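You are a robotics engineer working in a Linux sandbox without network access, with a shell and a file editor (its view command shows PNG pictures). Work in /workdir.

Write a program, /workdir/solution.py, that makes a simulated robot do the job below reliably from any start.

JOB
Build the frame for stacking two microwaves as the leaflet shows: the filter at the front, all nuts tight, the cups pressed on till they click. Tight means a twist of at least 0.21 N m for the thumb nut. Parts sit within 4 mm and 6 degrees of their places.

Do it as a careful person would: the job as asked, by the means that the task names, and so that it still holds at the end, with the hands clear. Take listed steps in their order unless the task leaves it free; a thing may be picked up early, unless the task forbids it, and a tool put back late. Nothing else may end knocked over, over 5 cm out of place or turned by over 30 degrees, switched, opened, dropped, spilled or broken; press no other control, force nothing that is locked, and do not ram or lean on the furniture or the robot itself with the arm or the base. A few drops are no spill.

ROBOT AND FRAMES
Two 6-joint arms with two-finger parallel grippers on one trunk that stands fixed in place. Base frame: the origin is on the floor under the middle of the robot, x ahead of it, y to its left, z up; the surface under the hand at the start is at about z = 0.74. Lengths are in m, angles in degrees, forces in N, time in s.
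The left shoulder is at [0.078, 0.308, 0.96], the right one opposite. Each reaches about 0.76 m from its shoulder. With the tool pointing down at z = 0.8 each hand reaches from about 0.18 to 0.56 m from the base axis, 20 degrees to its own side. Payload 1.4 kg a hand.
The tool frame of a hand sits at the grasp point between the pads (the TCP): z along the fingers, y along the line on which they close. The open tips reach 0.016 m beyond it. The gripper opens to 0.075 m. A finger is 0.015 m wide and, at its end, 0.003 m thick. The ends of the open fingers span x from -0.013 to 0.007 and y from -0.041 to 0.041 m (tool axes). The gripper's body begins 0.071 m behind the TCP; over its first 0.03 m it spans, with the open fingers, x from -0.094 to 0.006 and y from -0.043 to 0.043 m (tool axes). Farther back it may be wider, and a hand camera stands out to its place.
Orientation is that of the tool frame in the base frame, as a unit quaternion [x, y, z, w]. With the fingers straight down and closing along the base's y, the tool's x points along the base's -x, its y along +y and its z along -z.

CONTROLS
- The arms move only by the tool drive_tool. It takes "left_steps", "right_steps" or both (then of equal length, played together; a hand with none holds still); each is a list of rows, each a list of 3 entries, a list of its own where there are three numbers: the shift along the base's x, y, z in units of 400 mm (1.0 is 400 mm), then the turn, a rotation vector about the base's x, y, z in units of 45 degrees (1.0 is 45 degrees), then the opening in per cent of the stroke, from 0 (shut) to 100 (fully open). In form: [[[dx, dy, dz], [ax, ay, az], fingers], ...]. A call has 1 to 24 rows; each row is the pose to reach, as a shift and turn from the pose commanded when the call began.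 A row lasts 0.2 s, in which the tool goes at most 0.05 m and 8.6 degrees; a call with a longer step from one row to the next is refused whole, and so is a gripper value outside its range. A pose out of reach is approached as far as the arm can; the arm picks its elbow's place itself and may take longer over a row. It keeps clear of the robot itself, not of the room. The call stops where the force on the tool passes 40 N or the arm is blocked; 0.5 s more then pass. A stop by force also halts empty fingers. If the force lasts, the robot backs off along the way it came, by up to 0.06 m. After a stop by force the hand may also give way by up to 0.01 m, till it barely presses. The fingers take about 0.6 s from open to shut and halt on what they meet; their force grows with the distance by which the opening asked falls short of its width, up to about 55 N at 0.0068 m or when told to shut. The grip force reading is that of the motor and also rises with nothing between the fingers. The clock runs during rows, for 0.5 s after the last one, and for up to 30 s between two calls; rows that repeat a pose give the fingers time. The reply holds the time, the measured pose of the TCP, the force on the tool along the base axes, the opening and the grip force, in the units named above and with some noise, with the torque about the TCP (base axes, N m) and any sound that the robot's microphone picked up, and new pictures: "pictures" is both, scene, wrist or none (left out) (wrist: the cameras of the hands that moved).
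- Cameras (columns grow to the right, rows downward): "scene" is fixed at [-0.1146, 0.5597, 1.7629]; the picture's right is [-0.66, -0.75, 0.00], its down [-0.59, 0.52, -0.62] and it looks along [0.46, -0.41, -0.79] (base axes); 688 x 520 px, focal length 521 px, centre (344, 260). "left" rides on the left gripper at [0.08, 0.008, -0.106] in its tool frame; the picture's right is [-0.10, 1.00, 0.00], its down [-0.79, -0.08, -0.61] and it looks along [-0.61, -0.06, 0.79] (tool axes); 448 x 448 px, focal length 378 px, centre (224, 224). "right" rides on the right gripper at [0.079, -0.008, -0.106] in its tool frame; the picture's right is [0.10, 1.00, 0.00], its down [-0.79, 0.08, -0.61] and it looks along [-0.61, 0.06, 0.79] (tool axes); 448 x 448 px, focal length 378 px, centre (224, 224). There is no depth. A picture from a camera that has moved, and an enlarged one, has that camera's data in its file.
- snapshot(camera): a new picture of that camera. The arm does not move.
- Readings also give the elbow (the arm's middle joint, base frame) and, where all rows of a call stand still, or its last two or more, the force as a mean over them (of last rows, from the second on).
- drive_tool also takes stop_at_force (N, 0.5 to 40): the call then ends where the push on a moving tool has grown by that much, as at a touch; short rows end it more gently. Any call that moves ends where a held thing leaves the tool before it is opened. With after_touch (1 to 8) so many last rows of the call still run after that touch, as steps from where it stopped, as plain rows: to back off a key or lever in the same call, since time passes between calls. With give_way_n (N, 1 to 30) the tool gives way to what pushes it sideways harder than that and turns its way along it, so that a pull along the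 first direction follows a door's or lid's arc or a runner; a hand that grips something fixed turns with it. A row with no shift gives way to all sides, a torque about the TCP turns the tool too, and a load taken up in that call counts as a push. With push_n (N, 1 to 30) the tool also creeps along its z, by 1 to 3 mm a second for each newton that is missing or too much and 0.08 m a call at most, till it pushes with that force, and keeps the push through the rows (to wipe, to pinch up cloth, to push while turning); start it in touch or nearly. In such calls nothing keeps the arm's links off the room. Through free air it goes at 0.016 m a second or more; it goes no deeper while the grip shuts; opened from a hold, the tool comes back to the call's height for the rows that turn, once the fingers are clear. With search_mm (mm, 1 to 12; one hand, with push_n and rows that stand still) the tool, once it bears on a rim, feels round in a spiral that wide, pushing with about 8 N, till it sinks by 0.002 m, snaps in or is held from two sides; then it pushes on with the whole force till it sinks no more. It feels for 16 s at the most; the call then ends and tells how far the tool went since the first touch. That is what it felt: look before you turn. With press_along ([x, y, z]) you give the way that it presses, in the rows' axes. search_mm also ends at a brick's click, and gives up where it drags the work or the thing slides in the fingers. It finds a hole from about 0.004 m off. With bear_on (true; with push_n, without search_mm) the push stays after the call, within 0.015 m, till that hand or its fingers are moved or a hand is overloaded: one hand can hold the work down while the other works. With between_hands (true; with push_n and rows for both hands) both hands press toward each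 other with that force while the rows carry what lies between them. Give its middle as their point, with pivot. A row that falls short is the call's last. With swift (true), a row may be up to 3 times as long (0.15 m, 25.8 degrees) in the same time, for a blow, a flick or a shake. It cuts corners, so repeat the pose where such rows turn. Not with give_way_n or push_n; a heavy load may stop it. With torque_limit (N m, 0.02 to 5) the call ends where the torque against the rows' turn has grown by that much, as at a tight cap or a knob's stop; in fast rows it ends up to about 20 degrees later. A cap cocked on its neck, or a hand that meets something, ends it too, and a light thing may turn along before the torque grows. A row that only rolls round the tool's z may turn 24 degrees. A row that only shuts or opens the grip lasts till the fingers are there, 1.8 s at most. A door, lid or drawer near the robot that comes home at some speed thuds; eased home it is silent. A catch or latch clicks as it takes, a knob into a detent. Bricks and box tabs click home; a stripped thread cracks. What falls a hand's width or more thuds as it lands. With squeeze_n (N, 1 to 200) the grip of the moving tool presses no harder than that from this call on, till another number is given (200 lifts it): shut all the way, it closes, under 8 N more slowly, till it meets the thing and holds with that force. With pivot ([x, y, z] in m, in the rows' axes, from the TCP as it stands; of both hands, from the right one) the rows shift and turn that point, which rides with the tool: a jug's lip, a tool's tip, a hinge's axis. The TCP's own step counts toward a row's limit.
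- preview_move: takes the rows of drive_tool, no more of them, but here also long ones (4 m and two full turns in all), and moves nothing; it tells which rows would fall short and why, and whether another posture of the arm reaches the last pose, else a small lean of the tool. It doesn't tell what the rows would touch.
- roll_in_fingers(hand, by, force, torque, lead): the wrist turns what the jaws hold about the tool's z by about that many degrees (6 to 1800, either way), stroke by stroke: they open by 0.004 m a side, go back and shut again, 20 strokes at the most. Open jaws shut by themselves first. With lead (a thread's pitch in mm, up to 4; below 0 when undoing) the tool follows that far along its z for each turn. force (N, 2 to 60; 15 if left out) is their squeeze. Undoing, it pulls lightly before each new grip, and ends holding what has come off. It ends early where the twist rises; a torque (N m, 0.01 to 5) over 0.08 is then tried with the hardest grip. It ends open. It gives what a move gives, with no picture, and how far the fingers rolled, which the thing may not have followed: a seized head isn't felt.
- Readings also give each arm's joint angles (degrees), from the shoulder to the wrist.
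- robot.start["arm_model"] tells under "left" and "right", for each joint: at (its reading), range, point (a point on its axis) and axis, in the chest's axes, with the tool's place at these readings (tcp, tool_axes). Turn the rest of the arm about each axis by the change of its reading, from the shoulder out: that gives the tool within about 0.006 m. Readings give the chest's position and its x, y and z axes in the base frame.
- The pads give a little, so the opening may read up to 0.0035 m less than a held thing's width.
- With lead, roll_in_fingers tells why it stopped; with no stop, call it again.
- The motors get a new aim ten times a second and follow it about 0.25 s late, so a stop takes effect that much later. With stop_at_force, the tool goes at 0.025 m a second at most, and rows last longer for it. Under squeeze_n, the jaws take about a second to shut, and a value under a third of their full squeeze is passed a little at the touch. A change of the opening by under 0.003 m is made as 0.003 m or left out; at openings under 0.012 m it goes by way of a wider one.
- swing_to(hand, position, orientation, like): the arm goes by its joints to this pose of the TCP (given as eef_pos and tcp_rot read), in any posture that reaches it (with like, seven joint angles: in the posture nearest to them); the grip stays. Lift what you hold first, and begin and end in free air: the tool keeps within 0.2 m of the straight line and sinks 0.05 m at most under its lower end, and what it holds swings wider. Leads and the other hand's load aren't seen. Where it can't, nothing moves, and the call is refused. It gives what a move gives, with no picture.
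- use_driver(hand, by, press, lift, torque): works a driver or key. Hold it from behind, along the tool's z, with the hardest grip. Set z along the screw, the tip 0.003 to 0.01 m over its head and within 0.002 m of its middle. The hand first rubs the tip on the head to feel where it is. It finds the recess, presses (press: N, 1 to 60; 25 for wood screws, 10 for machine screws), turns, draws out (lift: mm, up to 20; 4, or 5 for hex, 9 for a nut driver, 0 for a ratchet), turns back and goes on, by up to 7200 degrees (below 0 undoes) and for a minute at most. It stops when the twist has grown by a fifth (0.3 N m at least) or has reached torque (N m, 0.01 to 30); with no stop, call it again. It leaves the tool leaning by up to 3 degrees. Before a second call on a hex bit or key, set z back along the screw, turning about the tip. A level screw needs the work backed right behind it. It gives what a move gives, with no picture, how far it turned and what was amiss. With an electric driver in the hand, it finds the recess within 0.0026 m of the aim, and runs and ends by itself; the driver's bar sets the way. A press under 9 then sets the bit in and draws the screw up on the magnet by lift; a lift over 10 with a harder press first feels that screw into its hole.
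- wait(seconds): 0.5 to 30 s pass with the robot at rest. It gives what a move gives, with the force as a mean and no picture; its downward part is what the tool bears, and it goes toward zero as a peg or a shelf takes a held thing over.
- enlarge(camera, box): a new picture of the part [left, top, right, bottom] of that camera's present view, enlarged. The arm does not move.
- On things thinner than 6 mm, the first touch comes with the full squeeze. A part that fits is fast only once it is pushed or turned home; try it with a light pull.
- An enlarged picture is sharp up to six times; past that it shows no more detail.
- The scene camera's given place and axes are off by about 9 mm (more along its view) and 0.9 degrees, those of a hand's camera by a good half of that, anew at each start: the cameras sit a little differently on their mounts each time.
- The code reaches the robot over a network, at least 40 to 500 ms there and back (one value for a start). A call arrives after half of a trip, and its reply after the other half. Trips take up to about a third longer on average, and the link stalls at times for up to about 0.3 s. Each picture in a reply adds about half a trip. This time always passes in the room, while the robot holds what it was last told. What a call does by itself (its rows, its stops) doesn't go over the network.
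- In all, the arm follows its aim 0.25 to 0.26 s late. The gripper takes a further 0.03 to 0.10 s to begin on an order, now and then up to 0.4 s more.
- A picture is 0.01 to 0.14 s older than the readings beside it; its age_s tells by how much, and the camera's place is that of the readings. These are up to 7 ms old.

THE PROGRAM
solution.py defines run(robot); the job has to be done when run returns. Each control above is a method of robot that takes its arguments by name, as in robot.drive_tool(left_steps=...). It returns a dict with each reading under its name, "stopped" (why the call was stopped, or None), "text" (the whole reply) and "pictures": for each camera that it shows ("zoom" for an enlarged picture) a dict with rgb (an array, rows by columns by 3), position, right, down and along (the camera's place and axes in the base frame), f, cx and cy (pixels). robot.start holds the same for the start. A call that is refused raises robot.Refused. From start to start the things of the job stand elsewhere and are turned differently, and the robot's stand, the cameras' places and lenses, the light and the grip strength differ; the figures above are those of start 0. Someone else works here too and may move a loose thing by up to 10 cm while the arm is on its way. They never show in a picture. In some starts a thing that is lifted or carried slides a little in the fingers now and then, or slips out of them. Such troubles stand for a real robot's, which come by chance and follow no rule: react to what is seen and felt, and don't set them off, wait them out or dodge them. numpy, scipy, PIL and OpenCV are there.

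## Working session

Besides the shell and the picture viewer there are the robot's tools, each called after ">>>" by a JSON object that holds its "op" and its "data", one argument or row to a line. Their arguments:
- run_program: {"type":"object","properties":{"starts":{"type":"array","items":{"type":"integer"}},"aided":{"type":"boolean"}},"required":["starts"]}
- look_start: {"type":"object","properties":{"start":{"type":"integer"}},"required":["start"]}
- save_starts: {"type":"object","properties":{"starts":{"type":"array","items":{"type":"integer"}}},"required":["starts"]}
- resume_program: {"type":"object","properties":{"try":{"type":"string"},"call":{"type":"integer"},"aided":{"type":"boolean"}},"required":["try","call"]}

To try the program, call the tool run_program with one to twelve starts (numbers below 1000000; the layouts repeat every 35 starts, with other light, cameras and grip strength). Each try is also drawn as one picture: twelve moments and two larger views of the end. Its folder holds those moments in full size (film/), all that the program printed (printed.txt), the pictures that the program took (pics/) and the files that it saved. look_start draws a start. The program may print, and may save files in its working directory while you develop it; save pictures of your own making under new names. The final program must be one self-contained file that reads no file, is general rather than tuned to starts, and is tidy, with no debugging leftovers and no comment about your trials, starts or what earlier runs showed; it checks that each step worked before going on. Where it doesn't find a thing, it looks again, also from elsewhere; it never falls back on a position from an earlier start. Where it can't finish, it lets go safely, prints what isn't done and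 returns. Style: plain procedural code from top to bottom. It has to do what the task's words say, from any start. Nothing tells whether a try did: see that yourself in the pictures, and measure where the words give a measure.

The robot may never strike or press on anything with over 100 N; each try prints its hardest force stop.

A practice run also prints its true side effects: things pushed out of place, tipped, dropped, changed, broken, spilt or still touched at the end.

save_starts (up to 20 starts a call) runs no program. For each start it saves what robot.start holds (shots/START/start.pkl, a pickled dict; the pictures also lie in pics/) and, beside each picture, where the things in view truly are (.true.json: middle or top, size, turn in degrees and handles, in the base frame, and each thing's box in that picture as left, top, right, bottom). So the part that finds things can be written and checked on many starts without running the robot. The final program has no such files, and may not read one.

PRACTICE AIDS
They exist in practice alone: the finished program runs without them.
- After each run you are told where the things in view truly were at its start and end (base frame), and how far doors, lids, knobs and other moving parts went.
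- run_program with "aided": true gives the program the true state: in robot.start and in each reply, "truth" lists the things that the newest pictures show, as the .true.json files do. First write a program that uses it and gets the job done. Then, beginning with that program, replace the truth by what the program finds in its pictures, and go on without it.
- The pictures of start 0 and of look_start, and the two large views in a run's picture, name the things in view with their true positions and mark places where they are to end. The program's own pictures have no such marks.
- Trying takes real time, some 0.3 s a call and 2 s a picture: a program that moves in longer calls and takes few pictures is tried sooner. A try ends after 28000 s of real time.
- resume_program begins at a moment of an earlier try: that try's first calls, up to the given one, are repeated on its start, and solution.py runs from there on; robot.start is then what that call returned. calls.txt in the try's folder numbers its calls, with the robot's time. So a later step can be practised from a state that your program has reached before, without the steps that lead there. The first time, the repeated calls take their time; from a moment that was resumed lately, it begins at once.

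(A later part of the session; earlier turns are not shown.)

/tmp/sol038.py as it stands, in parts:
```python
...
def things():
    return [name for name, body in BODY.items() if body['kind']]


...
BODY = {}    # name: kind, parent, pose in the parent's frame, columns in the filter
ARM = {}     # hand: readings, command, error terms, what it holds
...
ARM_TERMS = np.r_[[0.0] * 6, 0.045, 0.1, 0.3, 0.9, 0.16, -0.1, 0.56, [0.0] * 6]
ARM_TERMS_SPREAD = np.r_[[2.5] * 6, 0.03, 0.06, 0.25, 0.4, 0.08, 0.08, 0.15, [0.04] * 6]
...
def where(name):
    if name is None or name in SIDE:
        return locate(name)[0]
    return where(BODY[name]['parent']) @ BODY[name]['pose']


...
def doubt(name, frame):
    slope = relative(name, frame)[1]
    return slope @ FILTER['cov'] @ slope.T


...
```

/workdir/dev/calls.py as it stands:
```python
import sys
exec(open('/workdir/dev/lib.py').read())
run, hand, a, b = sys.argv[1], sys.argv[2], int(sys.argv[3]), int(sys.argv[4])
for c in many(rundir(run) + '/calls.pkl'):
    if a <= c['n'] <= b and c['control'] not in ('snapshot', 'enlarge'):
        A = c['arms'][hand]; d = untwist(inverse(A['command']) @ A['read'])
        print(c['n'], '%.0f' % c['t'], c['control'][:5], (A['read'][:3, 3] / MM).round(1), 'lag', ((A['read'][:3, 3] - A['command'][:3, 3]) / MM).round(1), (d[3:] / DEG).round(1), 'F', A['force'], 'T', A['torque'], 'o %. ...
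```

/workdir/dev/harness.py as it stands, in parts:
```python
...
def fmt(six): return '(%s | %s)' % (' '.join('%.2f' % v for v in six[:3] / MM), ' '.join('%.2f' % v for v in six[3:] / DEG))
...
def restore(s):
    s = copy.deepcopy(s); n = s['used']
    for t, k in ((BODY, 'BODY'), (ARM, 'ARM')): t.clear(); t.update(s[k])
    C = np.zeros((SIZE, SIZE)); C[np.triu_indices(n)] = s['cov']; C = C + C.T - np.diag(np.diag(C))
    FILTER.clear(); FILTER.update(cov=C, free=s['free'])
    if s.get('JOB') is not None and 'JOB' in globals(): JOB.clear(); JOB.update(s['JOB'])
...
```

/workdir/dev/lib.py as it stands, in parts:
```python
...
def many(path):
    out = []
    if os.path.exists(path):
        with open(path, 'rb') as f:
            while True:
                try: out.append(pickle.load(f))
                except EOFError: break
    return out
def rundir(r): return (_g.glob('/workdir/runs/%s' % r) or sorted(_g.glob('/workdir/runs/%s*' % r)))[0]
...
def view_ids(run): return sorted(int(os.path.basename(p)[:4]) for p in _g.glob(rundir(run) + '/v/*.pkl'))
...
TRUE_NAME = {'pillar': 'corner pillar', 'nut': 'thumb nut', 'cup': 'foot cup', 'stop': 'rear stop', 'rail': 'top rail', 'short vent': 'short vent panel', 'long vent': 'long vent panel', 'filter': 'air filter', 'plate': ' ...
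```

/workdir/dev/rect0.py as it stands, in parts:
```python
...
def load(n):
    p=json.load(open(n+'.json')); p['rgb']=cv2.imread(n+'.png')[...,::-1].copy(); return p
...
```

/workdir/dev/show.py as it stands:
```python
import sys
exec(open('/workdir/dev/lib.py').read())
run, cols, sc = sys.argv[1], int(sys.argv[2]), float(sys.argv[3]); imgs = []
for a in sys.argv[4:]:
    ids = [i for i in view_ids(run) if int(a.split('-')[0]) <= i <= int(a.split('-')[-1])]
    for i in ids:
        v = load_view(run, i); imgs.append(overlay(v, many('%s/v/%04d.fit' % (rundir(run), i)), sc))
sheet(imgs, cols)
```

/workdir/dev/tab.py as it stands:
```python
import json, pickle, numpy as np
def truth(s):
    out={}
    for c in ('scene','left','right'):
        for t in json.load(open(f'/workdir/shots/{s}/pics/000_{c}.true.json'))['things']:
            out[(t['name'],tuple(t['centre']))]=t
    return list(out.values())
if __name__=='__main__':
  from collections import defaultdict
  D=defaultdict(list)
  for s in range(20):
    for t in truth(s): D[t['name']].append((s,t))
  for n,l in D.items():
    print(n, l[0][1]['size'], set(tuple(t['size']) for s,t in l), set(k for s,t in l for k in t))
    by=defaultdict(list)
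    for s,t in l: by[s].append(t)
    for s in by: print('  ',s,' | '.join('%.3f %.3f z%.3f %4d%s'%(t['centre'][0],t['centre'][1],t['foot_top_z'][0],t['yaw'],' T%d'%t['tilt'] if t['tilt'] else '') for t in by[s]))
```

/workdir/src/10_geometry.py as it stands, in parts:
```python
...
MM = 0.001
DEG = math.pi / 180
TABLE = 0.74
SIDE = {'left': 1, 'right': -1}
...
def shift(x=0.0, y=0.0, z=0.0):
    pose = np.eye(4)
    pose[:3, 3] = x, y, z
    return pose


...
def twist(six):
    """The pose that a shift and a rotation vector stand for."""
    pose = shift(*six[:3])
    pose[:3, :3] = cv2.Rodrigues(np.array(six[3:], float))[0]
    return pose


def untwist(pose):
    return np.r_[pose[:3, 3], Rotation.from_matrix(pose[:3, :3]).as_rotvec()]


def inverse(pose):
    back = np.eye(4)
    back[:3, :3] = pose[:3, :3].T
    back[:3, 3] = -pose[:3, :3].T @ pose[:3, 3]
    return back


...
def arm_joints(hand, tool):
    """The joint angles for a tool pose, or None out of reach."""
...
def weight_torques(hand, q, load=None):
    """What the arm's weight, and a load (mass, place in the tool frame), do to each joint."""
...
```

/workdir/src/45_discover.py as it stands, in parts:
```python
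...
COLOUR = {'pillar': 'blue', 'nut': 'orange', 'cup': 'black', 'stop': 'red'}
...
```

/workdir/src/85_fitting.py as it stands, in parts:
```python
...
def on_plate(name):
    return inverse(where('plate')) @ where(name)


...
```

```bash
cd /workdir && python3 dev/show.py 041_start35 4 0.7 83 85 87 96 105 117 125 133; python3 dev/tru.py 041_start35 83 135 pillar; python3 dev/calls.py 041_start35 left 86 112 | cut -c1-200
```

```text
83 l pillar 3 est [156.6 484.2 123.8] yaw 101 tilt 1 true [151.4 482.4 115. ] -78.0 1
85 l pillar 3 est [128.1 230.4 117.2] yaw 90 tilt 1 true [126.  228.8 112. ] -89.0 0
87 l pillar 3 est [127.9 227.2  46.8] yaw 90 tilt 1 true [127.  225.8  42. ] -90.0 1
96 l pillar 3 est [129.4 229.4  45.1] yaw 90 tilt 1 true [128.  227.8  39. ] -89.0 1
105 l pillar 3 est [129.2 230.2  44.1] yaw 90 tilt 0 true [128.  228.8  38. ] -89.0 1
115 l pillar 3 est [128.7 232.4 122.2] yaw 90 tilt 0 true [127.1 231.8 118. ] -89.0 0
117 l pillar 3 est [127.4 230.   44.8] yaw 90 tilt 1 true [126.  229.8  39. ] -90.0 0
125 l pillar 3 est [127.7 229.5  44.4] yaw 90 tilt 0 true [127.  229.8  38. ] -89.0 1
132 l pillar 3 est [128.2 229.3  46.5] yaw 90 tilt 0 true [127.  228.8  40. ] -90.0 0
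86 166 drive [611.4 236.4 804.9] lag [ -2.8  -3.6 -84.5] [0.6 1.9 0.5] F [0.7 0.3 0.6] T [-0.01, 0.04, -0.02] o 39.8 27.1
87 167 drive [611.4 236.4 804.8] lag [-0.8  1.1  4.3] [-0.2  0.5  0.1] F [0.1 0.3 0.2] T [0.0, 0.05, 0.01] o 39.8 27.0
88 170 drive [614.  238.5 802.4] lag [1.8 3.2 1.9] [-0.3 -0.5 -0.1] F [-0.8  0.5  4. ] T [0.06, 0.19, 0.02] o 39.8 27.5
89 172 drive [613.4 239.6 801.6] lag [-0.5  0.7  8.5] [ 0.1  0.2 -0. ] F [-3.9 -0.8  5.2] T [0.01, 0.23, 0.04] o 39.8 27.3
90 174 drive [613.4 240.1 801.2] lag [-0.1 -1.6 13.5] [ 0.1 -0.2 -0. ] F [-5.  -0.3  6.1] T [0.04, 0.23, 0.03] o 39.8 27.1
91 177 drive [613.9 240.7 801.1] lag [ 0.4 -3.4 18.1] [ 0.5 -0.7 -0. ] F [-5.8 -0.9  6.6] T [0.05, 0.24, 0.01] o 39.8 27.2
92 179 drive [615.3 240.5 799.8] lag [ 1.8 -4.5 18.9] [ 0.5 -0.9 -0.1] F [-8.9  1.1 11.8] T [0.07, 0.35, 0.08] o 39.8 27.3
93 184 drive [615.  240.6 801.9] lag [ 1.5 -4.4 34.6] [ 0.8 -1.1 -0. ] F [ 0.1 -0.3  4. ] T [0.07, 0.09, 0.05] o 39.8 27.4
94 189 drive [615.5 240.7 801.8] lag [12.  -3.6 17.9] [-0.  -2.8 -0.1] F [ 1.8 -0.8  4.3] T [0.08, 0.13, 0.06] o 39.8 27.3
95 191 drive [612.9 241.6 802.6] lag [ 9.4 -3.3 18.7] [ 0.2 -1.8 -0.5] F [ 0.4 -0.6  3.5] T [0.08, 0.11, 0.03] o 39.8 27.5
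96 192 drive [613.  241.6 802.7] lag [ 0.1 -1.3  2.7] [-0.1  0.3  0.2] F [ 0.8 -0.2  1.4] T [0.06, 0.07, 0.03] o 39.8 27.4
97 194 drive [612.9 241.8 802.2] lag [-0.  -1.1  2.2] [ 0.1 -0.7  0.3] F [ 0.9 -0.3  4.3] T [0.11, 0.23, 0.03] o 39.8 27.5
98 196 drive [612.8 241.3 801.8] lag [-0.3 -2.1  7.2] [-0.   0.4  0.1] F [-1.4 -0.2  6.7] T [0.06, 0.29, 0.05] o 39.8 27.2
99 199 drive [613.6 241.9 801.3] lag [-0.  -1.7 11.8] [ 0.2  0.3 -0. ] F [-1.9 -0.3  8.8] T [0.08, 0.35, 0.11] o 39.8 27.3
100 201 drive [614.1 241.9 801.3] lag [-0.1 -1.8 16.6] [ 0.2  0.1 -0.2] F [-2.5 -0.4  8.1] T [0.1, 0.36, 0.1] o 39.8 27.1
101 203 drive [615.1 241.7 799.6] lag [ 1.1 -1.6 17. ] [ 0.1 -0.3 -0.2] F [-8.6  0.4 11.7] T [0.09, 0.36, 0.07] o 39.8 26.9
102 208 drive [615.2 241.3 801.5] lag [ 1.2 -2.  32.7] [ 0.4 -0.4  0.2] F [0.4 0.1 4.4] T [0.06, 0.03, 0.05] o 39.8 27.2
103 214 drive [616.2 241.2 801.5] lag [13.1 -2.3 17.8] [-0.5 -2.8  0. ] F [ 2.6 -1.2  3.2] T [0.1, 0.07, 0.05] o 39.8 26.8
104 216 drive [612.8 242.2 801.6] lag [ 9.7 -1.3 17.9] [-0.  -2.1 -0.4] F [ 1.8 -1.3  0.9] T [0.05, 0.03, 0.03] o 39.8 27.2
105 216 drive [612.7 242.2 801.6] lag [-0.1  0.3  1.4] [-0.1  0.1  0.3] F [ 1.4 -1.1 -0.4] T [0.05, 0.04, -0.02] o 39.8 27.8
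106 219 drive [612.2 242.4 797.8] lag [-0.6  0.5 -2.4] [-0.3 -1.   0.3] F [ 0.9  1.  -0.6] T [0.04, 0.04, 0.01] o 39.8 27.6
107 221 drive [612.3 242.5 798. ] lag [-1.   0.7  2.4] [-0.3  0.3  0.2] F [-0.4  0.   0.6] T [0.01, 0.02, 0.01] o 39.8 27.2
108 224 drive [612.5 242.  797. ] lag [-1.6  1.   2. ] [-0.4  0.6  0.2] F [-1.2 -0.1  0.9] T [0.01, 0.03, 0.02] o 39.8 27.5
109 226 drive [612.7 242.2 795.9] lag [-2.2  1.6  1.6] [-0.3  0.3  0.3] F [ 0.9 -0.2  1.4] T [0.02, 0.08, 0.05] o 39.8 27.4
110 228 drive [613.  242.3 791.8] lag [-2.5  2.2 -2.2] [-0.5  0.5  0.3] F [-0.3 -0.8  4. ] T [0.1, 0.19, 0.02] o 39.8 27.2
111 233 drive [611.9 244.2 792.4] lag [-3.6  4.1  6.9] [-0.5  0.5  0.3] F [-0.7 -0.2  2.1] T [0.08, 0.0, 0.03] o 39.8 27.3
112 239 drive [612.  244.1 792.4] lag [8.7 0.  8.7] [-0.5 -2.1 -0.1] F [ 1.3 -0.4  1.5] T [-0.01, 0.06, 0.0] o 39.8 27.0
```

View /workdir/m.png

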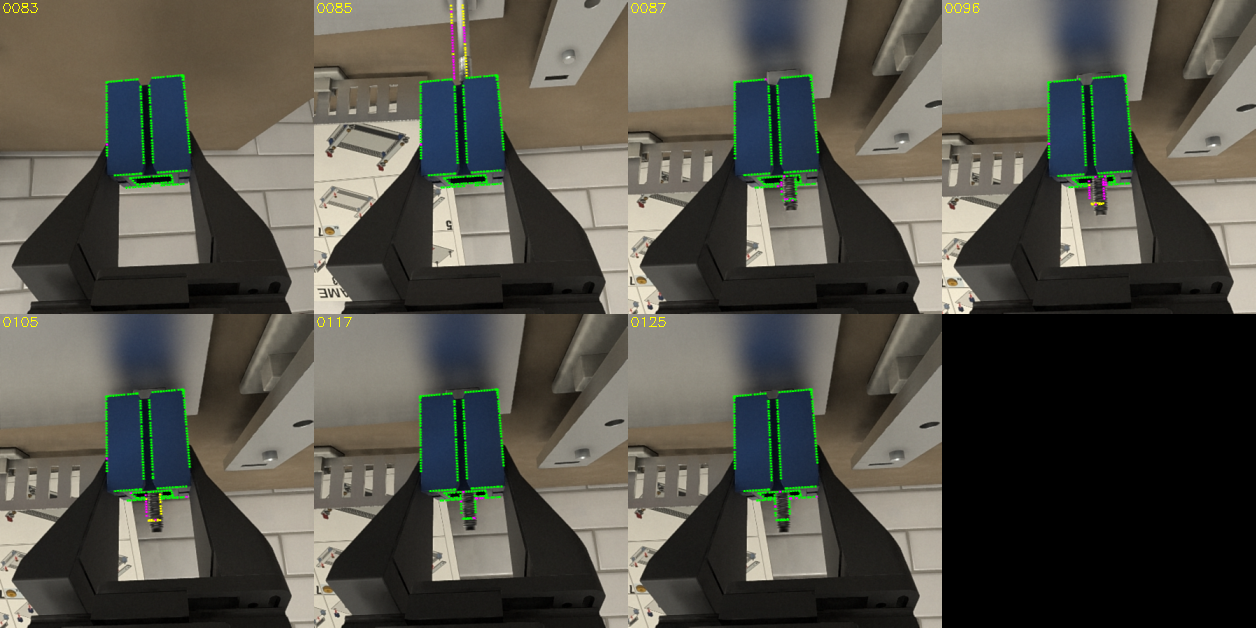

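```bash
cd /workdir && cat > dev/herr.py <<'EOF'
import sys
exec(open('/workdir/dev/lib.py').read())
# herr.py runs : error of the held part's estimate on the plate, with the filter's doubt
for run in sys.argv[1:]:
    TP = None; prev = None; rows = []
    for i in view_ids(run):
        d = pickle.load(open('%s/v/%04d.pkl' % (rundir(run), i), 'rb')); tr = d.get('truth') or []
        tr = tr['things'] if isinstance(tr, dict) else tr
        P = [t for t in tr if t['name'] == 'stacking plate']
        if P: TP = (P[0]['centre'], P[0]['yaw'])
        restore(d['state'])
        for n in things():
            if BODY[n]['parent'] in SIDE and BODY[n]['kind'] in COLOUR and TP:
                h = BODY[n]['parent']; e = on_plate(n); c = [t for t in tr if t['name'] == TRUE_NAME[BODY[n]['kind']]]
                if not c or np.abs(e[:2, 3] / (0.25, 0.26)).max() > 1: continue
                t = min(c, key=lambda t: np.linalg.norm(np.array(t['centre']) - where(n)[:3, 3]))
                ez = (e[2, 3] + TABLE - t['centre'][2]) / MM
                if abs(ez) > 20: continue
                R_ = e[:3, :3]; sd = np.sqrt(np.diag(R_ @ doubt(n, 'plate')[:3, :3] @ R_.T)) / MM
                key = (n, h, tuple(np.sign(e[:2, 3])))
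                if key != prev: rows.append([key, [], ARM[h]['q'][2], sd[2]])
                prev = key; rows[-1][1].append(ez); rows[-1][3] = sd[2]
    print(run, ' | '.join('%s%s%s e%d %s s%.1f' % (k[0][0], k[1][0], 'F' if k[2][0] > 0 else 'n', el, ','.join('%.0f' % v for v in ez[:3]), sd) for k, ez, el, sd in rows[:14]))
EOF
python3 dev/herr.py 041_start35 041_start36 041_start37 041_start39 041_start41 041_start44 038_start16 038_start5 038_start3 038_start7; grep "plate" runs/041_start35/log.txt | head -24 | cut -c1-120
```

```text
041_start35 plF e80 5,5,6 s0.5
041_start36 slF e100 2 s0.8 | plF e56 0,1 s0.7 | pln e120 -1,-2 s0.6 | prF e55 -1,-0,1 s0.5 | prn e111 -1,-1 s0.6
041_start37 plF e51 -2,-2 s0.7 | pln e118 -2,-2 s0.7 | prF e97 -0,-0 s0.8 | prn e112 -1,-1 s0.7
041_start39 plF e88 -0,-1 s0.7 | pln e120 -1,-1 s0.7 | prF e98 0,0 s0.7 | prn e134 -0,0 s0.5
041_start41 plF e60 -1,-1 s0.8 | pln e136 -1,-0 s0.6 | prF e65 -1,-1 s0.9 | prn e139 -0,1 s0.5
041_start44 plF e78 -2,2,1 s0.7 | pln e114 -1,-1 s0.6 | prF e114 4,5,5 s0.9 | prn e119 -1,-0 s0.6
038_start16 plF e59 -1,-0 s0.7 | pln e138 -1,-0 s0.6 | prF e74 1,2 s0.7 | prn e141 0,0 s0.7 | nlF e63 -0,0 s0.8 | nln e131 -1,-1 s0.8 | clF e52 -0,-1 s0.6 | cln e142 -2,-2 s0.6 | crF e55 16 s0.6 | crn e148 15,17,16 s0.5 | slF e49 0,-0,-0 s0.4 | srF e57 3,1 s0.7
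038_start5 slF e88 2 s0.7 | plF e58 -3,-3 s0.6 | pln e123 1,-1 s0.6 | prF e46 -1,-1 s0.7 | prn e104 -1,-0 s0.6 | nlF e54 -2,-1 s0.6 | nln e120 -1,-1,2 s0.7
038_start3 plF e51 -2,-1 s0.7 | pln e124 -2,-2 s0.6 | prF e92 -1,0 s0.6 | prn e100 3,-0,7 s0.7
038_start7 srF e109 1 s0.6 | plF e67 1,1 s0.7 | pln e139 3,-1 s0.8 | prF e56 -1,0 s0.7 | prn e120 -2,-1 s0.6
[5 7s]   see 0005 left  plate OK  sup 1.00 n 80 sur 1.5 (-1.21 -0.31 1.99 | -3.07 -0.06 -1.51) 
[7 10s]   see 0007 left  plate OK  sup 0.97 n 72 sur 1.1 (-4.34 2.86 -1.23 | 0.25 -0.46 -0.13) 
[9 15s]   see 0009 left  plate OK  sup 0.95 n 88 sur 2.8 (-7.73 0.80 -0.96 | -0.18 0.36 -0.28) 
[11 18s]   see 0011 left  plate OK  sup 0.94 n 31 sur 2.8 (-1.01 3.33 -1.64 | -0.20 0.29 0.09) 
[13 22s]   see 0013 left  plate OK  sup 0.84 n 44 sur 1.8 (-1.69 3.35 -1.18 | 0.33 0.33 0.09) 
[15 25s]   see 0015 left  plate BAD sup 0.72 n 29 sur 2.0 (-0.69 2.12 -0.87 | 0.15 0.19 0.09) 
[17 28s]   see 0017 left  plate OK  sup 0.86 n 70 sur 3.4 (3.56 0.96 -0.36 | 0.23 -0.49 0.19) 
[19 32s]   see 0019 left  plate OK  sup 0.96 n 108 sur 6.2 (3.99 -2.69 2.97 | -0.18 -0.56 -0.17) 
[21 35s]   see 0021 left  plate OK  sup 0.96 n 113 sur 5.1 (3.24 -4.61 3.01 | -0.09 -0.58 0.13) 
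[24 43s]   see 0024 right plate OK  sup 1.00 n 87 sur 0.8 (1.25 2.11 -6.35 | 0.03 0.11 0.72) 
[26 46s]   see 0026 right plate OK  sup 0.94 n 78 sur 1.1 (-1.93 -1.58 0.25 | 0.24 -0.49 0.06) 
[28 50s]   see 0028 right plate OK  sup 0.93 n 83 sur 1.8 (-5.15 0.38 -0.16 | -0.05 -0.06 0.06) 
[30 54s]   see 0030 right plate OK  sup 0.80 n 25 sur 0.9 (-1.74 -2.07 -1.24 | -0.17 0.04 -0.03) 
[32 57s]   see 0032 right plate OK  sup 0.84 n 44 sur 1.0 (-0.73 -0.79 -0.38 | -0.10 0.13 -0.01) 
[34 60s]   see 0034 right plate BAD sup 0.77 n 26 sur 0.3 (-0.19 0.17 -0.04 | -0.01 -0.02 0.02) 
[36 64s]   see 0036 right plate OK  sup 1.00 n 51 sur 3.5 (2.40 -1.79 -0.37 | -0.16 -0.12 -0.23) 
[38 68s]   see 0038 right plate OK  sup 0.88 n 99 sur 2.1 (-0.64 1.12 -0.19 | 0.00 0.20 0.16) 
[40 72s]   see 0040 right plate OK  sup 0.82 n 97 sur 3.1 (2.53 3.17 1.77 | 0.13 -0.34 -0.03) 
[73 134s] PARTS [4, 4, 4, 2] cup 1 [450, -446, 759] T108; cup 2 [455, -552, 758] T1; cup 3 [498, 489, 757] T1; cup 4 [49
[85 163s]   see 0085 left  plate BAD sup 0.51 n 53 sur 0.7 (-0.07 -0.35 0.05 | -0.01 -0.02 -0.02) 
[87 167s]   see 0087 left  plate OK  sup 0.71 n 21 sur 2.4 (0.15 1.21 -0.61 | 0.07 0.06 0.05) 
[96 192s]   see 0096 left  plate BAD sup 0.38 n 24 sur 0.5 (0.07 0.19 -0.03 | 0.02 0.02 0.02) 
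[105 216s]   see 0105 left  plate BAD sup 0.68 n 25 sur 0.6 (0.17 0.16 0.14 | 0.00 0.00 0.02) 
[115 243s]   see 0115 left  plate OK  sup 0.78 n 58 sur 2.1 (-0.71 0.82 -0.55 | 0.07 0.14 0.06) 
```

```bash
cd /workdir && cat > dev/terms.py <<'EOF'
import sys
exec(open('/workdir/dev/lib.py').read())
for run in sys.argv[1:]:
    ids = view_ids(run)
    for i in ([j for j in ids if j > 41][0], ids[-1]):
        d = pickle.load(open('%s/v/%04d.pkl' % (rundir(run), i), 'rb')); restore(d['state'])
        for h in SIDE:
            foot = shift(0.06, 0.3 * SIDE[h], 0.96)
            print(run[4:], '%4d' % i, h[0], np.round(ARM[h]['terms'][:6], 1), np.round((ARM[h]['terms'] - ARM_TERMS)[6:13] / ARM_TERMS_SPREAD[6:13], 1), fmt(untwist(inverse(foot) @ BODY[h + ' base']['pose'] @ foot)))
EOF
python3 dev/terms.py 041_start35 041_start44 041_start37; for r in 35 36 37 39 41 44; do grep "plate" runs/041_start$r/log.txt | head -18 | sed 's/.*sur \([0-9.]*\).*/\1/' | tr '\n' ' '; echo; done
```

```text
start35   42 l [ 0.1 -0.7  2.1  1.2  1.1  1.7] [-2.7 -0.6  0.  -0.6 -0.1 -0.7  0.3] (0.00 0.81 2.58 | 0.66 -0.18 0.00)
start35   42 r [ 0.1 -0.5  1.   1.9 -0.6  1.9] [-1.5 -0.3  0.2 -0.4 -0.1 -0.1  0.4] (-0.07 -0.85 -3.70 | -0.32 -0.67 -0.00)
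start35  500 l [ 0.6 -0.8  3.2  0.   1.5  2.4] [-2.3 -0.3  0.8  0.4  0.2  0.2  1.3] (6.67 2.72 8.32 | 0.48 -0.21 -0.00)
start35  500 r [-0.3  0.6  0.5  2.  -0.6  2. ] [-2.3 -0.5  0.1 -0.6 -0.1 -0.4  0. ] (-0.35 0.75 -2.35 | -0.26 -0.84 -0.01)
start44   44 l [-0.6  0.4  0.5  2.7 -1.9 -0.6] [-0.6  0.1  0.1 -0.1  0.2 -0.2  0.1] (0.18 0.68 -2.93 | -0.08 -1.12 0.01)
start44   44 r [ 0.6 -0.9  1.1  2.5  1.3 -0.5] [ 0.7  0.3  0.2 -0.1  0.2  0.1  0.1] (-0.14 -0.68 -1.18 | 0.14 -0.75 0.01)
start44  366 l [-0.7  1.3 -0.   3.  -1.7  0.1] [-2.3  0.  -0.8 -0.8  1.2 -0.1  4.4] (0.91 0.52 -2.58 | 0.02 -1.05 0.01)
start44  366 r [ 0.7 -0.2  0.3  2.4  1.3 -1. ] [-0.   2.4  0.   0.5 -0.5  0.1  3.1] (1.22 -0.61 0.92 | 0.23 -0.79 0.01)
start37   42 l [ 0.  -0.3  0.2 -4.4 -1.9 -1.1] [ 0.7 -0.2  0.2  1.  -0.4  0.1  0.4] (-0.07 1.64 1.57 | 0.28 -0.74 0.00)
start37   42 r [-0.2  0.4 -0.4 -2.5  0.2  0.1] [-0.4 -0.2 -0.2  0.1 -0.3 -0.2  0.1] (0.02 -1.63 -0.67 | -0.20 -1.09 -0.00)
start37  622 l [ 0.1  0.5  0.3 -4.5 -1.7 -1. ] [-1.1 -0.1 -0.9  0.7  0.6  0.6  1.5] (0.41 2.24 1.85 | 0.10 -0.90 -0.00)
start37  622 r [-0.5  0.7 -0.2 -2.6 -0.   0. ] [-1.  -1.  -1.   0.6  0.4 -0.2 -2. ] (-1.48 -0.02 -0.88 | -0.10 -0.99 -0.01)
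1.5 1.1 2.8 2.8 1.8 2.0 3.4 6.2 5.1 0.8 1.1 1.8 0.9 1.0 0.3 3.5 2.1 3.1 
0.6 1.7 2.1 1.5 0.7 0.4 2.3 3.7 3.2 1.1 1.4 2.0 0.5 2.1 1.7 3.7 3.7 3.3 
1.7 3.0 2.9 1.1 1.7 1.2 3.9 4.5 1.4 0.6 1.6 1.7 1.5 1.1 0.9 2.7 1.6 1.5 
0.8 1.7 1.5 1.5 2.2 1.5 2.1 2.4 1.4 1.1 1.2 1.8 0.4 0.4 0.3 2.0 1.7 1.5 
2.0 1.6 1.4 2.1 2.3 2.4 1.5 3.1 2.0 2.0 1.3 1.7 1.0 1.4 0.3 2.5 1.8 1.9 
1.5 0.9 1.6 0.7 1.3 1.7 2.0 3.0 1.2 0.8 0.9 1.5 2.3 1.1 0.8 2.3 1.7 0.8 
```

```bash
cd /workdir && awk '/CHECKPOINT 5 long/,/SETBACK a long vent does not go in/' runs/041_start39/log.txt | grep -v "see .* \(pillar\)" | cut -c1-165 | head -60; python3 dev/tru.py 041_start39 175 212 "long"
```

```text
[158 300s] CHECKPOINT 5 long vent real 281
[160 305s] FOLLOW 0.58 0.78 n 65 (-1.13 1.38 0.09 | -0.02 0.00 0.05)
[160 305s] FOLLOW 0.58 0.83 n 64 (-2.19 -0.04 -0.13 | 0.07 0.05 0.43)
[160 305s]   see 0160 right plate OK  sup 0.77 n 22 sur 1.8 (-1.39 -0.21 -0.36 | -0.01 0.09 -0.01) 
[160 305s]   see 0160 right long vent 1 OK  sup 0.78 n 466 sur 0.6 (-0.87 0.41 0.76 | -1.09 0.01 0.14) 
[163 313s]   see 0163 left  long vent 1 OK  sup 0.72 n 498 sur 3.0 (-0.02 0.72 -1.64 | -0.12 -0.07 -0.32) 
[163 313s] grasp long vent 1 22 10.1 ('right', 'steep 36', 3, 'lean 27', array([-5.,  0., 23.]), array([12., 72., 47., 31., 71., 97.]))
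[166 322s]   see 0166 right long vent 1 OK  sup 0.93 n 317 sur 2.2 (-0.44 1.12 -0.77 | 0.15 -0.05 0.05) rank 0
[166 322s] grasp long vent 1 22 9.9 ('right', 'steep 36', 3, 'lean 27', array([-5.,  0., 23.]), array([12., 72., 47., 31., 71., 97.]))
[169 327s]    hover [[0.8, 0.5, 2.8]] 0.52
[170 328s] closed long vent 1 2.8 of 3.0 53.5 (4.49 2.71 -3.23 | -0.23 0.34 -0.03)
[171 330s] lifted [-12.6602  -4.7877 -41.4618] [-1.4128 -2.4747 -5.0828] [-5.6 -1.7 -3.2]
[172 331s]   see 0172 right long vent 1 OK  sup 0.99 n 133 sur 0.0 (-1.05 0.55 -1.84 | -0.33 2.99 0.43) rank 0
[174 335s]   see 0174 right long vent 1 OK  sup 0.99 n 134 sur 0.0 (0.14 0.00 -0.67 | -0.46 -0.41 0.16) rank 0
[176 340s]   see 0176 left  plate OK  sup 0.78 n 18 sur 0.1 (0.05 0.01 0.02 | -0.00 -0.00 0.01) 
[176 340s]   see 0176 left  long vent 1 OK  sup 0.75 n 372 sur 2.6 (2.35 0.37 -0.33 | 0.30 0.74 0.23) rank 0
[178 344s]   see 0178 left  plate OK  sup 0.76 n 21 sur 0.5 (-0.19 -0.12 -0.05 | -0.00 0.02 -0.01) 
[178 344s]   see 0178 left  long vent 1 OK  sup 0.91 n 371 sur 2.4 (-0.55 -0.72 -0.98 | 0.10 -0.05 0.06) rank 0
[180 347s]   see 0180 right long vent 1 OK  sup 0.91 n 135 sur 0.0 (-0.02 -0.10 0.07 | -0.36 0.04 0.03) rank 0
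[181 348s]   see 0181 left  plate OK  sup 0.89 n 19 sur 0.4 (0.03 0.06 0.01 | 0.01 -0.00 -0.00) 
[181 348s]   see 0181 left  long vent 1 OK  sup 0.93 n 393 sur 2.6 (0.39 -0.58 0.14 | -0.00 -0.22 0.07) rank 0
[181 348s] at [[15.8, -0.8, 61.0], [12.4, -0.8, 59.9]] [ 4.9  1.  -3.5]
[181 348s]    hover [[15.6, -0.7, 8.0], [12.5, -0.8, 6.9]] 3.30
[182 351s]    hover [[-5.3, 3.9, 1.2], [-4.1, 3.9, 4.9]] 1.24
[183 353s]    hover [[-8.0, 3.2, -2.7], [-7.9, 3.2, -0.2]] 1.65
[184 356s]    hover [[-2.6, 3.5, -0.4], [-3.6, 3.5, 4.1]] 0.74
[187 361s]   see 0187 left  plate OK  sup 0.80 n 20 sur 0.3 (-0.00 0.04 -0.03 | 0.01 0.00 0.00) 
[187 361s]   see 0187 left  long vent 1 OK  sup 0.87 n 425 sur 4.6 (0.78 0.07 1.34 | -0.32 -0.00 -0.17) rank 0
[187 361s] at [[1.9, 6.4, 38.5], [2.2, 6.2, 51.2]] [ 4.5  1.1 -1.2]
[189 367s]   see 0189 left  plate OK  sup 0.80 n 20 sur 0.2 (-0.01 0.01 -0.03 | 0.01 0.00 0.00) 
[189 367s]   see 0189 left  long vent 1 OK  sup 0.91 n 412 sur 4.3 (0.41 -0.36 1.10 | -0.14 -0.03 -0.07) rank 0
[189 367s] at [[2.5, -1.4, 46.0], [10.4, -1.5, 53.7]] [-1.7 -0.1 -1.1]
[191 373s]   see 0191 left  plate OK  sup 0.82 n 22 sur 0.4 (-0.02 -0.01 -0.03 | 0.00 0.00 0.00) 
[191 373s]   see 0191 left  long vent 1 OK  sup 0.89 n 385 sur 3.0 (-0.58 0.48 -0.32 | -0.53 1.18 -0.27) rank 1
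[191 373s] at [[4.1, -11.0, 56.6], [19.7, -11.4, 47.3]] [ 0.8  1.4 -1.6]
[193 376s]   see 0193 right long vent 1 OK  sup 0.94 n 135 sur 0.0 (-0.01 -0.13 -0.10 | 0.12 -0.05 0.06) rank 0
[194 377s]   see 0194 left  plate OK  sup 0.77 n 22 sur 0.7 (-0.04 -0.02 -0.04 | -0.00 0.00 0.01) 
[194 377s]   see 0194 left  long vent 1 OK  sup 0.92 n 418 sur 1.7 (-0.58 0.12 0.02 | 0.01 0.07 -0.04) rank 0
[194 377s] at [[2.3, 1.2, 64.5], [1.7, 1.2, 69.0]] [ 1.2  0.3 -2. ]
[194 377s]    hover [[2.0, 1.2, 11.5], [1.6, 1.2, 16.0]] 0.81
[195 380s]    hover [[-0.3, 0.8, -2.9], [-1.0, 0.8, -0.4]] 0.35
[197 383s]   see 0197 left  plate OK  sup 0.81 n 21 sur 0.5 (-0.03 -0.01 -0.04 | 0.00 0.00 0.01) 
[197 383s]   see 0197 left  long vent 1 OK  sup 0.92 n 432 sur 2.1 (0.22 -0.12 0.08 | -0.21 -0.01 -0.07) rank 0
[197 383s] at [[1.8, 2.9, 44.4], [0.5, 2.9, 50.7]] [ 3.5  0.5 -2.2]
[199 389s]   see 0199 left  plate OK  sup 0.90 n 20 sur 0.6 (-0.03 -0.05 -0.03 | -0.00 0.00 0.00) 
[199 389s]   see 0199 left  long vent 1 OK  sup 0.88 n 411 sur 2.3 (0.61 0.10 1.11 | -0.55 0.99 -0.08) rank 1
[199 389s] at [[2.9, -3.6, 55.2], [4.2, -3.7, 46.9]] [ 0.   0.9 -0.8]
[201 395s]   see 0201 left  plate OK  sup 0.80 n 20 sur 0.2 (-0.01 -0.00 -0.02 | -0.00 0.00 0.00) 
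[201 395s]   see 0201 left  long vent 1 OK  sup 0.86 n 430 sur 3.7 (-0.45 0.23 -1.17 | 0.07 -0.16 0.02) rank 0
[201 395s] at [[3.8, 6.6, 43.3], [0.4, 6.5, 50.9]] [ 7.   2.2 -2. ]
[203 398s]   see 0203 right long vent 1 OK  sup 0.95 n 135 sur 0.0 (0.12 0.06 0.32 | 0.61 -0.45 0.19) rank 1
[204 399s]   see 0204 left  plate OK  sup 0.85 n 20 sur 0.2 (-0.01 -0.01 -0.01 | -0.00 0.00 0.00) 
[204 399s]   see 0204 left  long vent 1 OK  sup 0.92 n 417 sur 1.5 (0.60 0.35 -0.18 | 0.45 -0.73 0.29) rank 1
[204 399s] at [[3.4, 4.9, 67.6], [0.4, 4.8, 77.3]] [ 1.2  1.  -1. ]
[204 399s]    hover [[3.0, 4.9, 14.6], [0.1, 4.7, 24.3]] 1.36
[205 402s]    hover [[-0.2, 0.3, -3.2], [-1.2, 0.3, -1.5]] 0.51
[207 405s]   see 0207 left  plate OK  sup 0.90 n 20 sur 0.5 (-0.03 -0.00 -0.02 | -0.00 0.00 0.01) 
[207 405s]   see 0207 left  long vent 1 OK  sup 0.83 n 412 sur 1.9 (0.05 0.17 -0.12 | -0.35 1.41 -0.25) rank 1
[207 405s] at [[-0.1, -0.8, 50.1], [2.7, -0.9, 39.8]] [ 3.1  1.  -1.4]
[209 411s]   see 0209 left  plate OK  sup 0.79 n 14 sur 0.6 (-0.02 0.01 -0.01 | -0.01 0.00 0.01) 
176 l long vent 1 est [144.6  -6.8 100.7] yaw 90 tilt 3 true [144.9  -4.5 101. ] -90.0 4
178 l long vent 1 est [144.1  -3.9 100.6] yaw 90 tilt 3 true [144.   -3.5 101. ] -90.0 4
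180 r long vent 1 est [142.5  -1.1  87. ] yaw 90 tilt 3 true [143.   -0.5  89. ] -89.0 4
181 l long vent 1 est [142.5  -1.1  87.1] yaw 90 tilt 3 true [143.    0.5  89. ] -89.0 4
187 l long vent 1 est [131.6   4.9  70.7] yaw 90 tilt 2 true [131.2   7.7  73. ] -90.0 2
189 l long vent 1 est [135.7  -2.2  75.8] yaw 89 tilt 1 true [135.   -0.4  78. ] -91.0 1
191 l long vent 1 est [141.4 -10.2  79.2] yaw 88 tilt 2 true [139.9  -8.4  80. ] -92.0 2
193 r long vent 1 est [131.8   1.5  93.8] yaw 90 tilt 1 true [131.1   2.7  94. ] -90.0 1
194 l long vent 1 est [131.9   1.5  93.7] yaw 90 tilt 1 true [131.1   2.7  94. ] -90.0 1
197 l long vent 1 est [130.8   2.3  74.4] yaw 90 tilt 1 true [130.1   3.7  75. ] -89.0 1
199 l long vent 1 est [133.1  -3.8  77. ] yaw 90 tilt 1 true [132.   -1.3  78. ] -89.0 1
201 l long vent 1 est [131.8   6.5  75.2] yaw 90 tilt 1 true [131.1   6.7  74. ] -89.0 1
203 r long vent 1 est [132.1   3.9  99.1] yaw 90 tilt 1 true [131.1   5.7 100. ] -89.0 1
204 l long vent 1 est [132.2   3.7  99.6] yaw 90 tilt 1 true [131.1   5.7 100. ] -89.0 1
207 l long vent 1 est [131.3  -0.4  72.1] yaw 90 tilt 0 true [130.    0.7  72. ] -90.0 1
209 l long vent 1 est [130.3  11.3  73.6] yaw 90 tilt 1 true [130.2  11.7  73. ] -89.0 1
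211 l long vent 1 est [133.7   4.6  75.8] yaw 90 tilt 1 true [133.1   5.7  77. ] -90.0 1
```

```bash
cd /workdir && cat > dev/lag.py <<'EOF'
import sys
exec(open('/workdir/dev/lib.py').read())
def moves(run, hand):
    C = many(rundir(run) + '/calls.pkl'); out = []
    for a, b in zip(C[:-1], C[1:]):
        if b['control'] != 'drive_tool' or hand + '_steps' not in b['args'] or b['text']: continue
        A, B = a['arms'][hand], b['arms'][hand]; c0 = B['command']
        path = [c0] + [shift(*(c0[:3, 3] + np.array(r[0]) * 0.4)) @ twist(np.r_[0, 0, 0, np.array(r[1]) * 45 * DEG]) @ (shift(*-c0[:3, 3]) @ c0) for r in b['args'][hand + '_steps']]
        Q = [arm_joints(hand, p) for p in path]
        if any(q is None for q in Q): continue
        Q = np.array(Q); q = arm_joints(hand, B['read']); q0 = arm_joints(hand, A['read'])
        if q is None or q0 is None: continue
        out.append(dict(n=b['n'], Q=Q, q0=q0, q=q, held=B['held'], force=B['force'], swift='swift' in b['args'], opening=B['opening']))
    return out
if __name__ == '__main__':
  for run in sys.argv[1:]:
    for hand in SIDE:
        M = [m for m in moves(run, hand) if (not m['held'] or m['held'].split()[0] in COLOUR) and not m['swift']]
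        txt = []
        for j in range(6):
            X, Y, V = [], [], []
            for m in M:
                d = np.diff(m['Q'][:, j]); dq = m['q'][j] - m['q0'][j]
                if abs(dq) < 1.5 or (d * np.sign(dq) < -0.02).any() or np.abs(m['q'] - m['Q'][-1]).max() > 3 or abs(d[-1]) > 1e-3: continue
                tau = weight_torques(hand, m['q'])[j]; s = np.sign(dq)
                X.append([1, tau, s, s * abs(tau)]); Y.append(m['Q'][-1, j] - m['q'][j]); V.append(np.abs(d).max())
            X, Y, V = np.array(X), np.array(Y), np.array(V)
            if j in (0,): X = X[:, [0, 2]]
            w = np.ones(len(Y))
            for _ in range(5):
                p = np.linalg.lstsq(X * w[:, None], Y * w, rcond=None)[0]; r = Y - X @ p; w = 1 / np.sqrt(1 + (r / 0.15) ** 2)
            txt.append('%s r%.2f/%.2f' % (np.round(p, 2), 1.48 * np.median(np.abs(r[V > 2])), 1.48 * np.median(np.abs(r[V <= 2])) if (V <= 2).any() else 0))
        print(run[4:], hand[0], *txt)
EOF
python3 dev/lag.py 041_start35 041_start36 041_start37 041_start39 041_start41 041_start44 | sed 's/  */ /g'
```

```text
Traceback (most recent call last):
  File "/workdir/dev/lag.py", line 28, in <module>
    if j in (0,): X = X[:, [0, 2]]
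                      ~^^^^^^^^^^^
IndexError: too many indices for array: array is 1-dimensional, but 2 were indexed
```

```bash
cd /workdir && sed -i "s/ or b\['text'\]: continue/ or 'out of reach' in b['text'] or 'stopped' in b['text'].lower(): continue/" dev/lag.py && python3 dev/lag.py 041_start35 041_start36 041_start37 041_start39 041_start41 041_start44 | sed 's/  */ /g'
```

```text
start35 l [-0.03 0.07] r0.17/0.13 [-0.06 -0.01 0.12 0.06] r0.23/0.28 [ 0.84 -0.19 -0.17 0.12] r0.49/0.27 [ 0.1 -0.43 0.24 0.36] r0.44/0.54 [ 0.02 -0.15 0.26 0.59] r0.06/0.23 [-0.06 0. 0.31 -0. ] r0.13/0.34
start35 r [-0.02 0.16] r0.17/0.26 [-0.03 0. -0.09 0.09] r0.08/0.23 [-1.39 0.2 -0.8 0.23] r0.31/0.42 [ 0.16 -0.43 0.04 0.17] r0.24/0.14 [ 0.02 -0.8 0.31 -0.83] r0.12/0.11 [-0.07 0. 0.34 0. ] r0.19/0.17
start36 l [-0.04 0.16] r0.14/0.11 [-0.09 0. 0.04 0.07] r0.19/0.17 [-0.19 0.01 0.76 -0.07] r0.36/0.36 [ 0.07 -0.06 0.24 0.09] r0.21/0.32 [-0.07 1.14 0.09 3.04] r0.18/0.25 [-0. -0. 0.28 0. ] r0.14/0.26
start36 r [-0.06 0.07] r0.16/0.10 [-0.01 -0. 0.17 0.05] r0.27/0.26 [ 0.23 -0.07 0.22 0.02] r0.41/0.41 [0.08 0.12 0.29 0.02] r0.39/0.28 [ 0.04 -0.75 0.3 0.29] r0.14/0.17 [-0.02 0. 0.26 -0. ] r0.15/0.11
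start37 l [-0.04 0.13] r0.17/0.15 [ 0.18 -0.04 0.23 0.06] r0.32/0.28 [-1.02 0.21 1.1 -0.14] r0.42/0.35 [ 0.04 0.01 0.39 -0.19] r0.20/0.25 [-0.09 -0.16 -0.23 2.94] r0.14/0.39 [-0.05 -0. 0.21 0. ] r0.24/0.81
start37 r [-0.13 0.17] r0.22/0.16 [ 0.66 -0.12 0.65 0.02] r0.32/0.53 [-3.67 0.8 -0.2 0.07] r1.10/0.82 [ 0.09 -0.79 -0.1 0.94] r0.52/0.65 [-0.19 4.42 0.14 2.61] r0.21/0.39 [-0. 0. 0.23 0. ] r0.30/0.73
start39 l [-0.06 0.1 ] r0.17/0.09 [-0.19 0.02 -0.01 0.07] r0.25/0.19 [ 0.5 -0.13 0.38 0. ] r0.39/0.34 [ 0.12 -0.03 0.16 0.17] r0.31/0.22 [-0.06 0.58 0.2 1.62] r0.14/0.13 [0.02 0. 0.29 0. ] r0.16/0.22
start39 r [-0.05 0.09] r0.15/0.15 [ 0.1 -0.02 0.23 0.06] r0.24/0.16 [ 0.09 -0.04 0.01 0.09] r0.42/0.43 [-0. 0.05 0.25 -0.21] r0.31/0.42 [-0.04 0.14 0.28 0.86] r0.12/0.15 [-0.06 0. 0.26 0. ] r0.16/0.13
start41 l [-0.15 0.28] r0.23/0.25 [-0.22 -0.01 0.02 0.08] r0.48/0.30 [ 2.01 -0.39 0.04 0.07] r0.48/0.35 [0.01 0.06 0.31 0.04] r0.27/0.31 [ 0.02 -0.91 0.32 0. ] r0.30/0.16 [0.08 0. 0.17 0. ] r0.14/0.22
start41 r [0.01 0.11] r0.29/0.14 [ 0.03 -0.01 0.01 0.08] r0.29/0.32 [-0.29 0.04 0.2 0.03] r0.46/0.30 [ 0.1 -0.22 0.21 0.25] r0.34/0.24 [-0.02 -1.51 0.33 -0.72] r0.28/0.08 [-0.05 0. 0.27 -0. ] r0.26/0.33
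start44 l [-0.27 0.23] r0.32/0.16 [ 0.32 -0.04 -0.07 0.08] r0.53/0.32 [ 0.15 -0.05 0.4 -0. ] r0.87/0.54 [-0.19 0.35 0.3 -0.31] r0.35/0.63 [-0.11 0.41 0.37 0.39] r0.16/0.23 [0.07 0. 0.3 0. ] r0.14/0.20
start44 r [-0.06 0.07] r0.23/0.10 [-0.04 -0.01 0.07 0.07] r0.27/0.31 [ 0.15 -0.02 0.32 0.02] r0.65/0.45 [ 0.03 -0.41 0.04 0.32] r0.29/0.42 [ 0.03 -0.5 0.4 -0.21] r0.19/0.12 [-0.04 0. 0.25 -0. ] r0.19/0.14
```

```bash
cd /workdir && cat > dev/jl.py <<'EOF'
import sys
src = open('/workdir/dev/lag.py').read().split("if __name__")[0]; exec(src)
for m in moves(sys.argv[1], sys.argv[2]):
    if int(sys.argv[3]) <= m['n'] <= int(sys.argv[4]) and len(m['Q']) > 2:
        Q = m['Q']; d = np.diff(Q, axis=0); last = []
        for j in range(6):
            s = [v for v in d[:, j] if abs(v) > 1e-3]; run_ = 0
            for v in s[::-1]:
                if v * s[-1] < 0: break
                run_ += v
            last.append(run_)
        f = lambda v: ' '.join('%5.2f' % x for x in v)
        print(m['n'], 'lastrun', f(last), '| dq', f(m['q'] - m['q0']), '| lag', f(Q[-1] - m['q']))
EOF
python3 dev/jl.py 041_start39 right 173 210; echo; python3 dev/jl.py 041_start44 right 146 170
```

```text
173 lastrun  8.75 -2.09 -0.65 27.22 -5.62 14.70 | dq  7.86 -2.81 -0.24 22.20 -2.95 13.93 | lag  0.88 -1.80 -1.22  2.23 -3.55  1.24
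179 lastrun  0.27  0.03  6.72 -2.04 -0.73  0.50 | dq  0.37 -1.50  6.12 -5.20 -0.06  0.15 | lag  0.46 -1.75 -0.30  1.69 -3.28  1.22
182 lastrun  0.11  0.02  3.60 -3.50 -1.02  0.83 | dq  0.48  0.23  0.57  2.65 -1.93  1.44 | lag  0.08 -1.49 -0.25  0.28 -2.37  0.60
183 lastrun -0.22  0.05  3.41 -3.41  0.69 -0.57 | dq -0.09 -0.17  1.26 -0.52 -0.02 -0.12 | lag -0.05 -1.59 -0.49 -0.49 -1.66  0.14
184 lastrun -0.26  0.04  3.46 -3.43  0.71 -0.49 | dq -0.17 -0.35  0.08 -0.90  0.12 -0.28 | lag -0.14 -1.38 -0.64 -0.44 -1.07 -0.07
185 lastrun -0.17  0.03  3.51 -3.46  0.32 -0.20 | dq -0.21 -0.04 -1.15  0.63 -0.06 -0.09 | lag -0.10 -1.05  0.02 -0.87 -0.69 -0.18
186 lastrun  0.00  0.49  3.60 -4.10  0.00  0.00 | dq  0.00  0.34  3.67 -4.65 -0.67  0.12 | lag -0.10 -0.89 -0.05 -0.31 -0.02 -0.30
188 lastrun -0.64  1.73 -2.01  0.77  0.92  1.60 | dq -0.64 -0.62 -0.01  0.46  0.87  0.21 | lag -0.18  0.34 -1.10 -0.34 -0.53  0.03
190 lastrun -0.64  1.75 -2.06  0.81  0.93  1.60 | dq -0.62 -0.00 -1.06  0.87  1.20  0.03 | lag -0.21 -0.27 -0.04 -0.76 -0.84  0.22
192 lastrun  1.26  0.00  3.18 -2.82 -3.29  0.01 | dq  0.90  1.13 -4.83  4.90 -2.55 -1.15 | lag  0.16 -1.24  0.03 -1.02 -1.60 -0.20
195 lastrun  0.10  0.03  3.50 -3.45  0.36  0.06 | dq  0.09  0.39  2.63 -2.41  0.07  0.04 | lag  0.14 -1.00 -1.20 -0.02 -1.31 -0.20
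196 lastrun  0.00  0.16  1.65 -1.80  0.00  0.00 | dq -0.01  0.41  0.31 -1.04 -0.44 -0.07 | lag  0.15 -1.26  0.14 -0.78 -0.87 -0.13
198 lastrun -0.65  1.78 -2.11  0.80  0.90  1.61 | dq -0.63 -0.33 -0.37  0.79  1.02 -0.33 | lag -0.20  0.06 -0.74 -0.59 -0.73  0.57
200 lastrun  0.78 -4.34  7.29 -4.41  0.83  1.87 | dq  0.66  0.76  0.06 -1.38 -1.93  0.14 | lag  0.17 -2.52  0.61 -1.53 -1.07  0.30
202 lastrun  0.01 -1.35  3.36 -2.91  0.42  0.01 | dq -0.46 -0.41 -4.97  5.54  0.04  0.26 | lag -0.22 -0.99  0.65 -1.39 -0.81 -0.02
205 lastrun  0.04  0.12  4.07 -3.30  1.10  0.17 | dq -0.06  0.07  4.34 -3.48  0.84  0.07 | lag -0.10 -1.35  0.33 -1.16 -0.55  0.09
206 lastrun  0.00  0.19  1.32 -1.52  0.00  0.00 | dq  0.10 -0.20  1.59 -1.87  0.36  0.25 | lag -0.20 -0.97  0.06 -0.81 -0.91 -0.16
208 lastrun  0.78 -4.18  6.99 -4.28  0.83  1.88 | dq  0.67  0.18  0.36 -1.68 -2.20  0.15 | lag  0.16 -1.91  0.26 -1.22 -0.82  0.29
210 lastrun -0.64  1.69 -1.94 -0.02  0.92  1.62 | dq -0.72 -0.44  0.01  0.30  0.82  0.06 | lag -0.12  0.17 -1.16 -0.13 -0.64  0.17

146 lastrun -9.71 -6.57 -15.53 41.91 -32.87 -29.44 | dq -9.79 -5.52 -13.92 40.16 -32.50 -29.30 | lag -0.08 -0.69 -0.97  0.72 -0.18 -0.05
148 lastrun  9.62  6.04 17.19 -42.32 32.49 28.92 | dq  9.44  4.27 16.52 -41.22 31.74 28.54 | lag  0.10  1.07 -0.27 -0.40  0.57  0.33
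150 lastrun -4.25 -6.33  9.64 -5.99 -13.83 -7.88 | dq -3.98 -4.32  9.01 -5.61 -12.95 -7.41 | lag -0.17 -0.92  0.30 -0.74 -0.31 -0.15
151 lastrun -0.84  7.73 -7.10 -0.67 -0.52 -0.53 | dq -0.85  5.60 -5.33 -1.88 -0.61 -0.56 | lag -0.16  1.21 -1.48  0.51 -0.22 -0.11
152 lastrun -0.49  4.22 -5.67  2.01 -0.35 -0.35 | dq -0.57  4.28 -5.81  1.34 -0.34 -0.15 | lag -0.08  1.16 -1.34  1.18 -0.24 -0.31
153 lastrun -0.46  4.13 -5.96  1.75 -0.35 -0.30 | dq  0.08  0.58 -1.00  1.04  0.01 -0.20 | lag -0.01  0.83 -0.72  0.56 -0.17 -0.10
154 lastrun  0.00  0.00  0.00  0.00  0.00  0.00 | dq  0.06 -0.01 -0.30  0.08 -0.00 -0.10 | lag -0.08  0.85 -0.42  0.48 -0.17 -0.01
155 lastrun  0.44 -8.67 -8.82 14.94  0.63  0.04 | dq  0.31 -6.42 -8.39 15.35  0.16  0.12 | lag  0.05 -1.40 -0.86  0.07  0.31 -0.08
157 lastrun 24.33 -38.26 68.69 -32.10 -14.32 -13.89 | dq 23.99 -38.32 67.08 -30.37 -13.94 -13.91 | lag  0.39 -1.21  0.49 -1.41 -0.07 -0.04
159 lastrun  0.07 12.60  4.11 -15.03  0.74  0.67 | dq  0.25 11.04  4.03 -14.69  0.36  0.34 | lag  0.15  0.39  0.46 -1.68  0.32  0.30
161 lastrun -0.14  2.53  0.39 -2.92 -0.01 -0.05 | dq -0.08  0.73  0.15 -1.92 -0.02  0.02 | lag  0.10  0.85  0.31 -1.43  0.33  0.22
162 lastrun -0.05  2.54  0.37 -2.91 -0.01 -0.05 | dq -0.01  0.03  0.11 -0.22  0.16  0.04 | lag  0.05  1.06  0.22 -1.20  0.16  0.14
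163 lastrun -0.06  2.55  0.35 -2.90 -0.08 -0.06 | dq -0.09 -0.04  0.14 -0.09  0.03 -0.10 | lag  0.08  1.33  0.02 -0.99  0.04  0.18
164 lastrun -0.02  2.55  0.34 -2.89 -0.08  0.00 | dq -0.06 -0.04 -0.04  0.22 -0.17  0.02 | lag  0.12  1.63 -0.08 -1.03  0.12  0.15
165 lastrun  0.00  2.31  0.13 -2.45  0.00  0.00 | dq  0.11  0.57  0.03 -1.14  0.29  0.07 | lag  0.02  3.37  0.02 -2.33 -0.17  0.08
166 lastrun  1.04 -1.23  1.55  0.87  1.56  0.98 | dq  0.01 -0.32 -0.29  1.00 -0.39 -0.42 | lag  0.20  1.02  1.00  1.27  0.34  0.62
167 lastrun  1.23 -1.38  1.85  1.09  1.05  1.07 | dq -0.02 -0.02  0.21 -0.37 -0.15  0.18 | lag  0.25  1.04  0.79  1.61  0.50  0.44
168 lastrun -0.59  2.71  1.31 -2.51  0.12  0.07 | dq -0.38 -0.85 -0.30  2.34 -0.01  0.17 | lag  0.04  0.32  0.22 -1.02  0.61  0.27
170 lastrun  0.32  2.51  0.41 -2.91  0.52 -0.38 | dq  0.28  0.41  0.17 -0.61  0.79  0.02 | lag  0.08  1.01 -0.13 -1.59  0.33 -0.13
```

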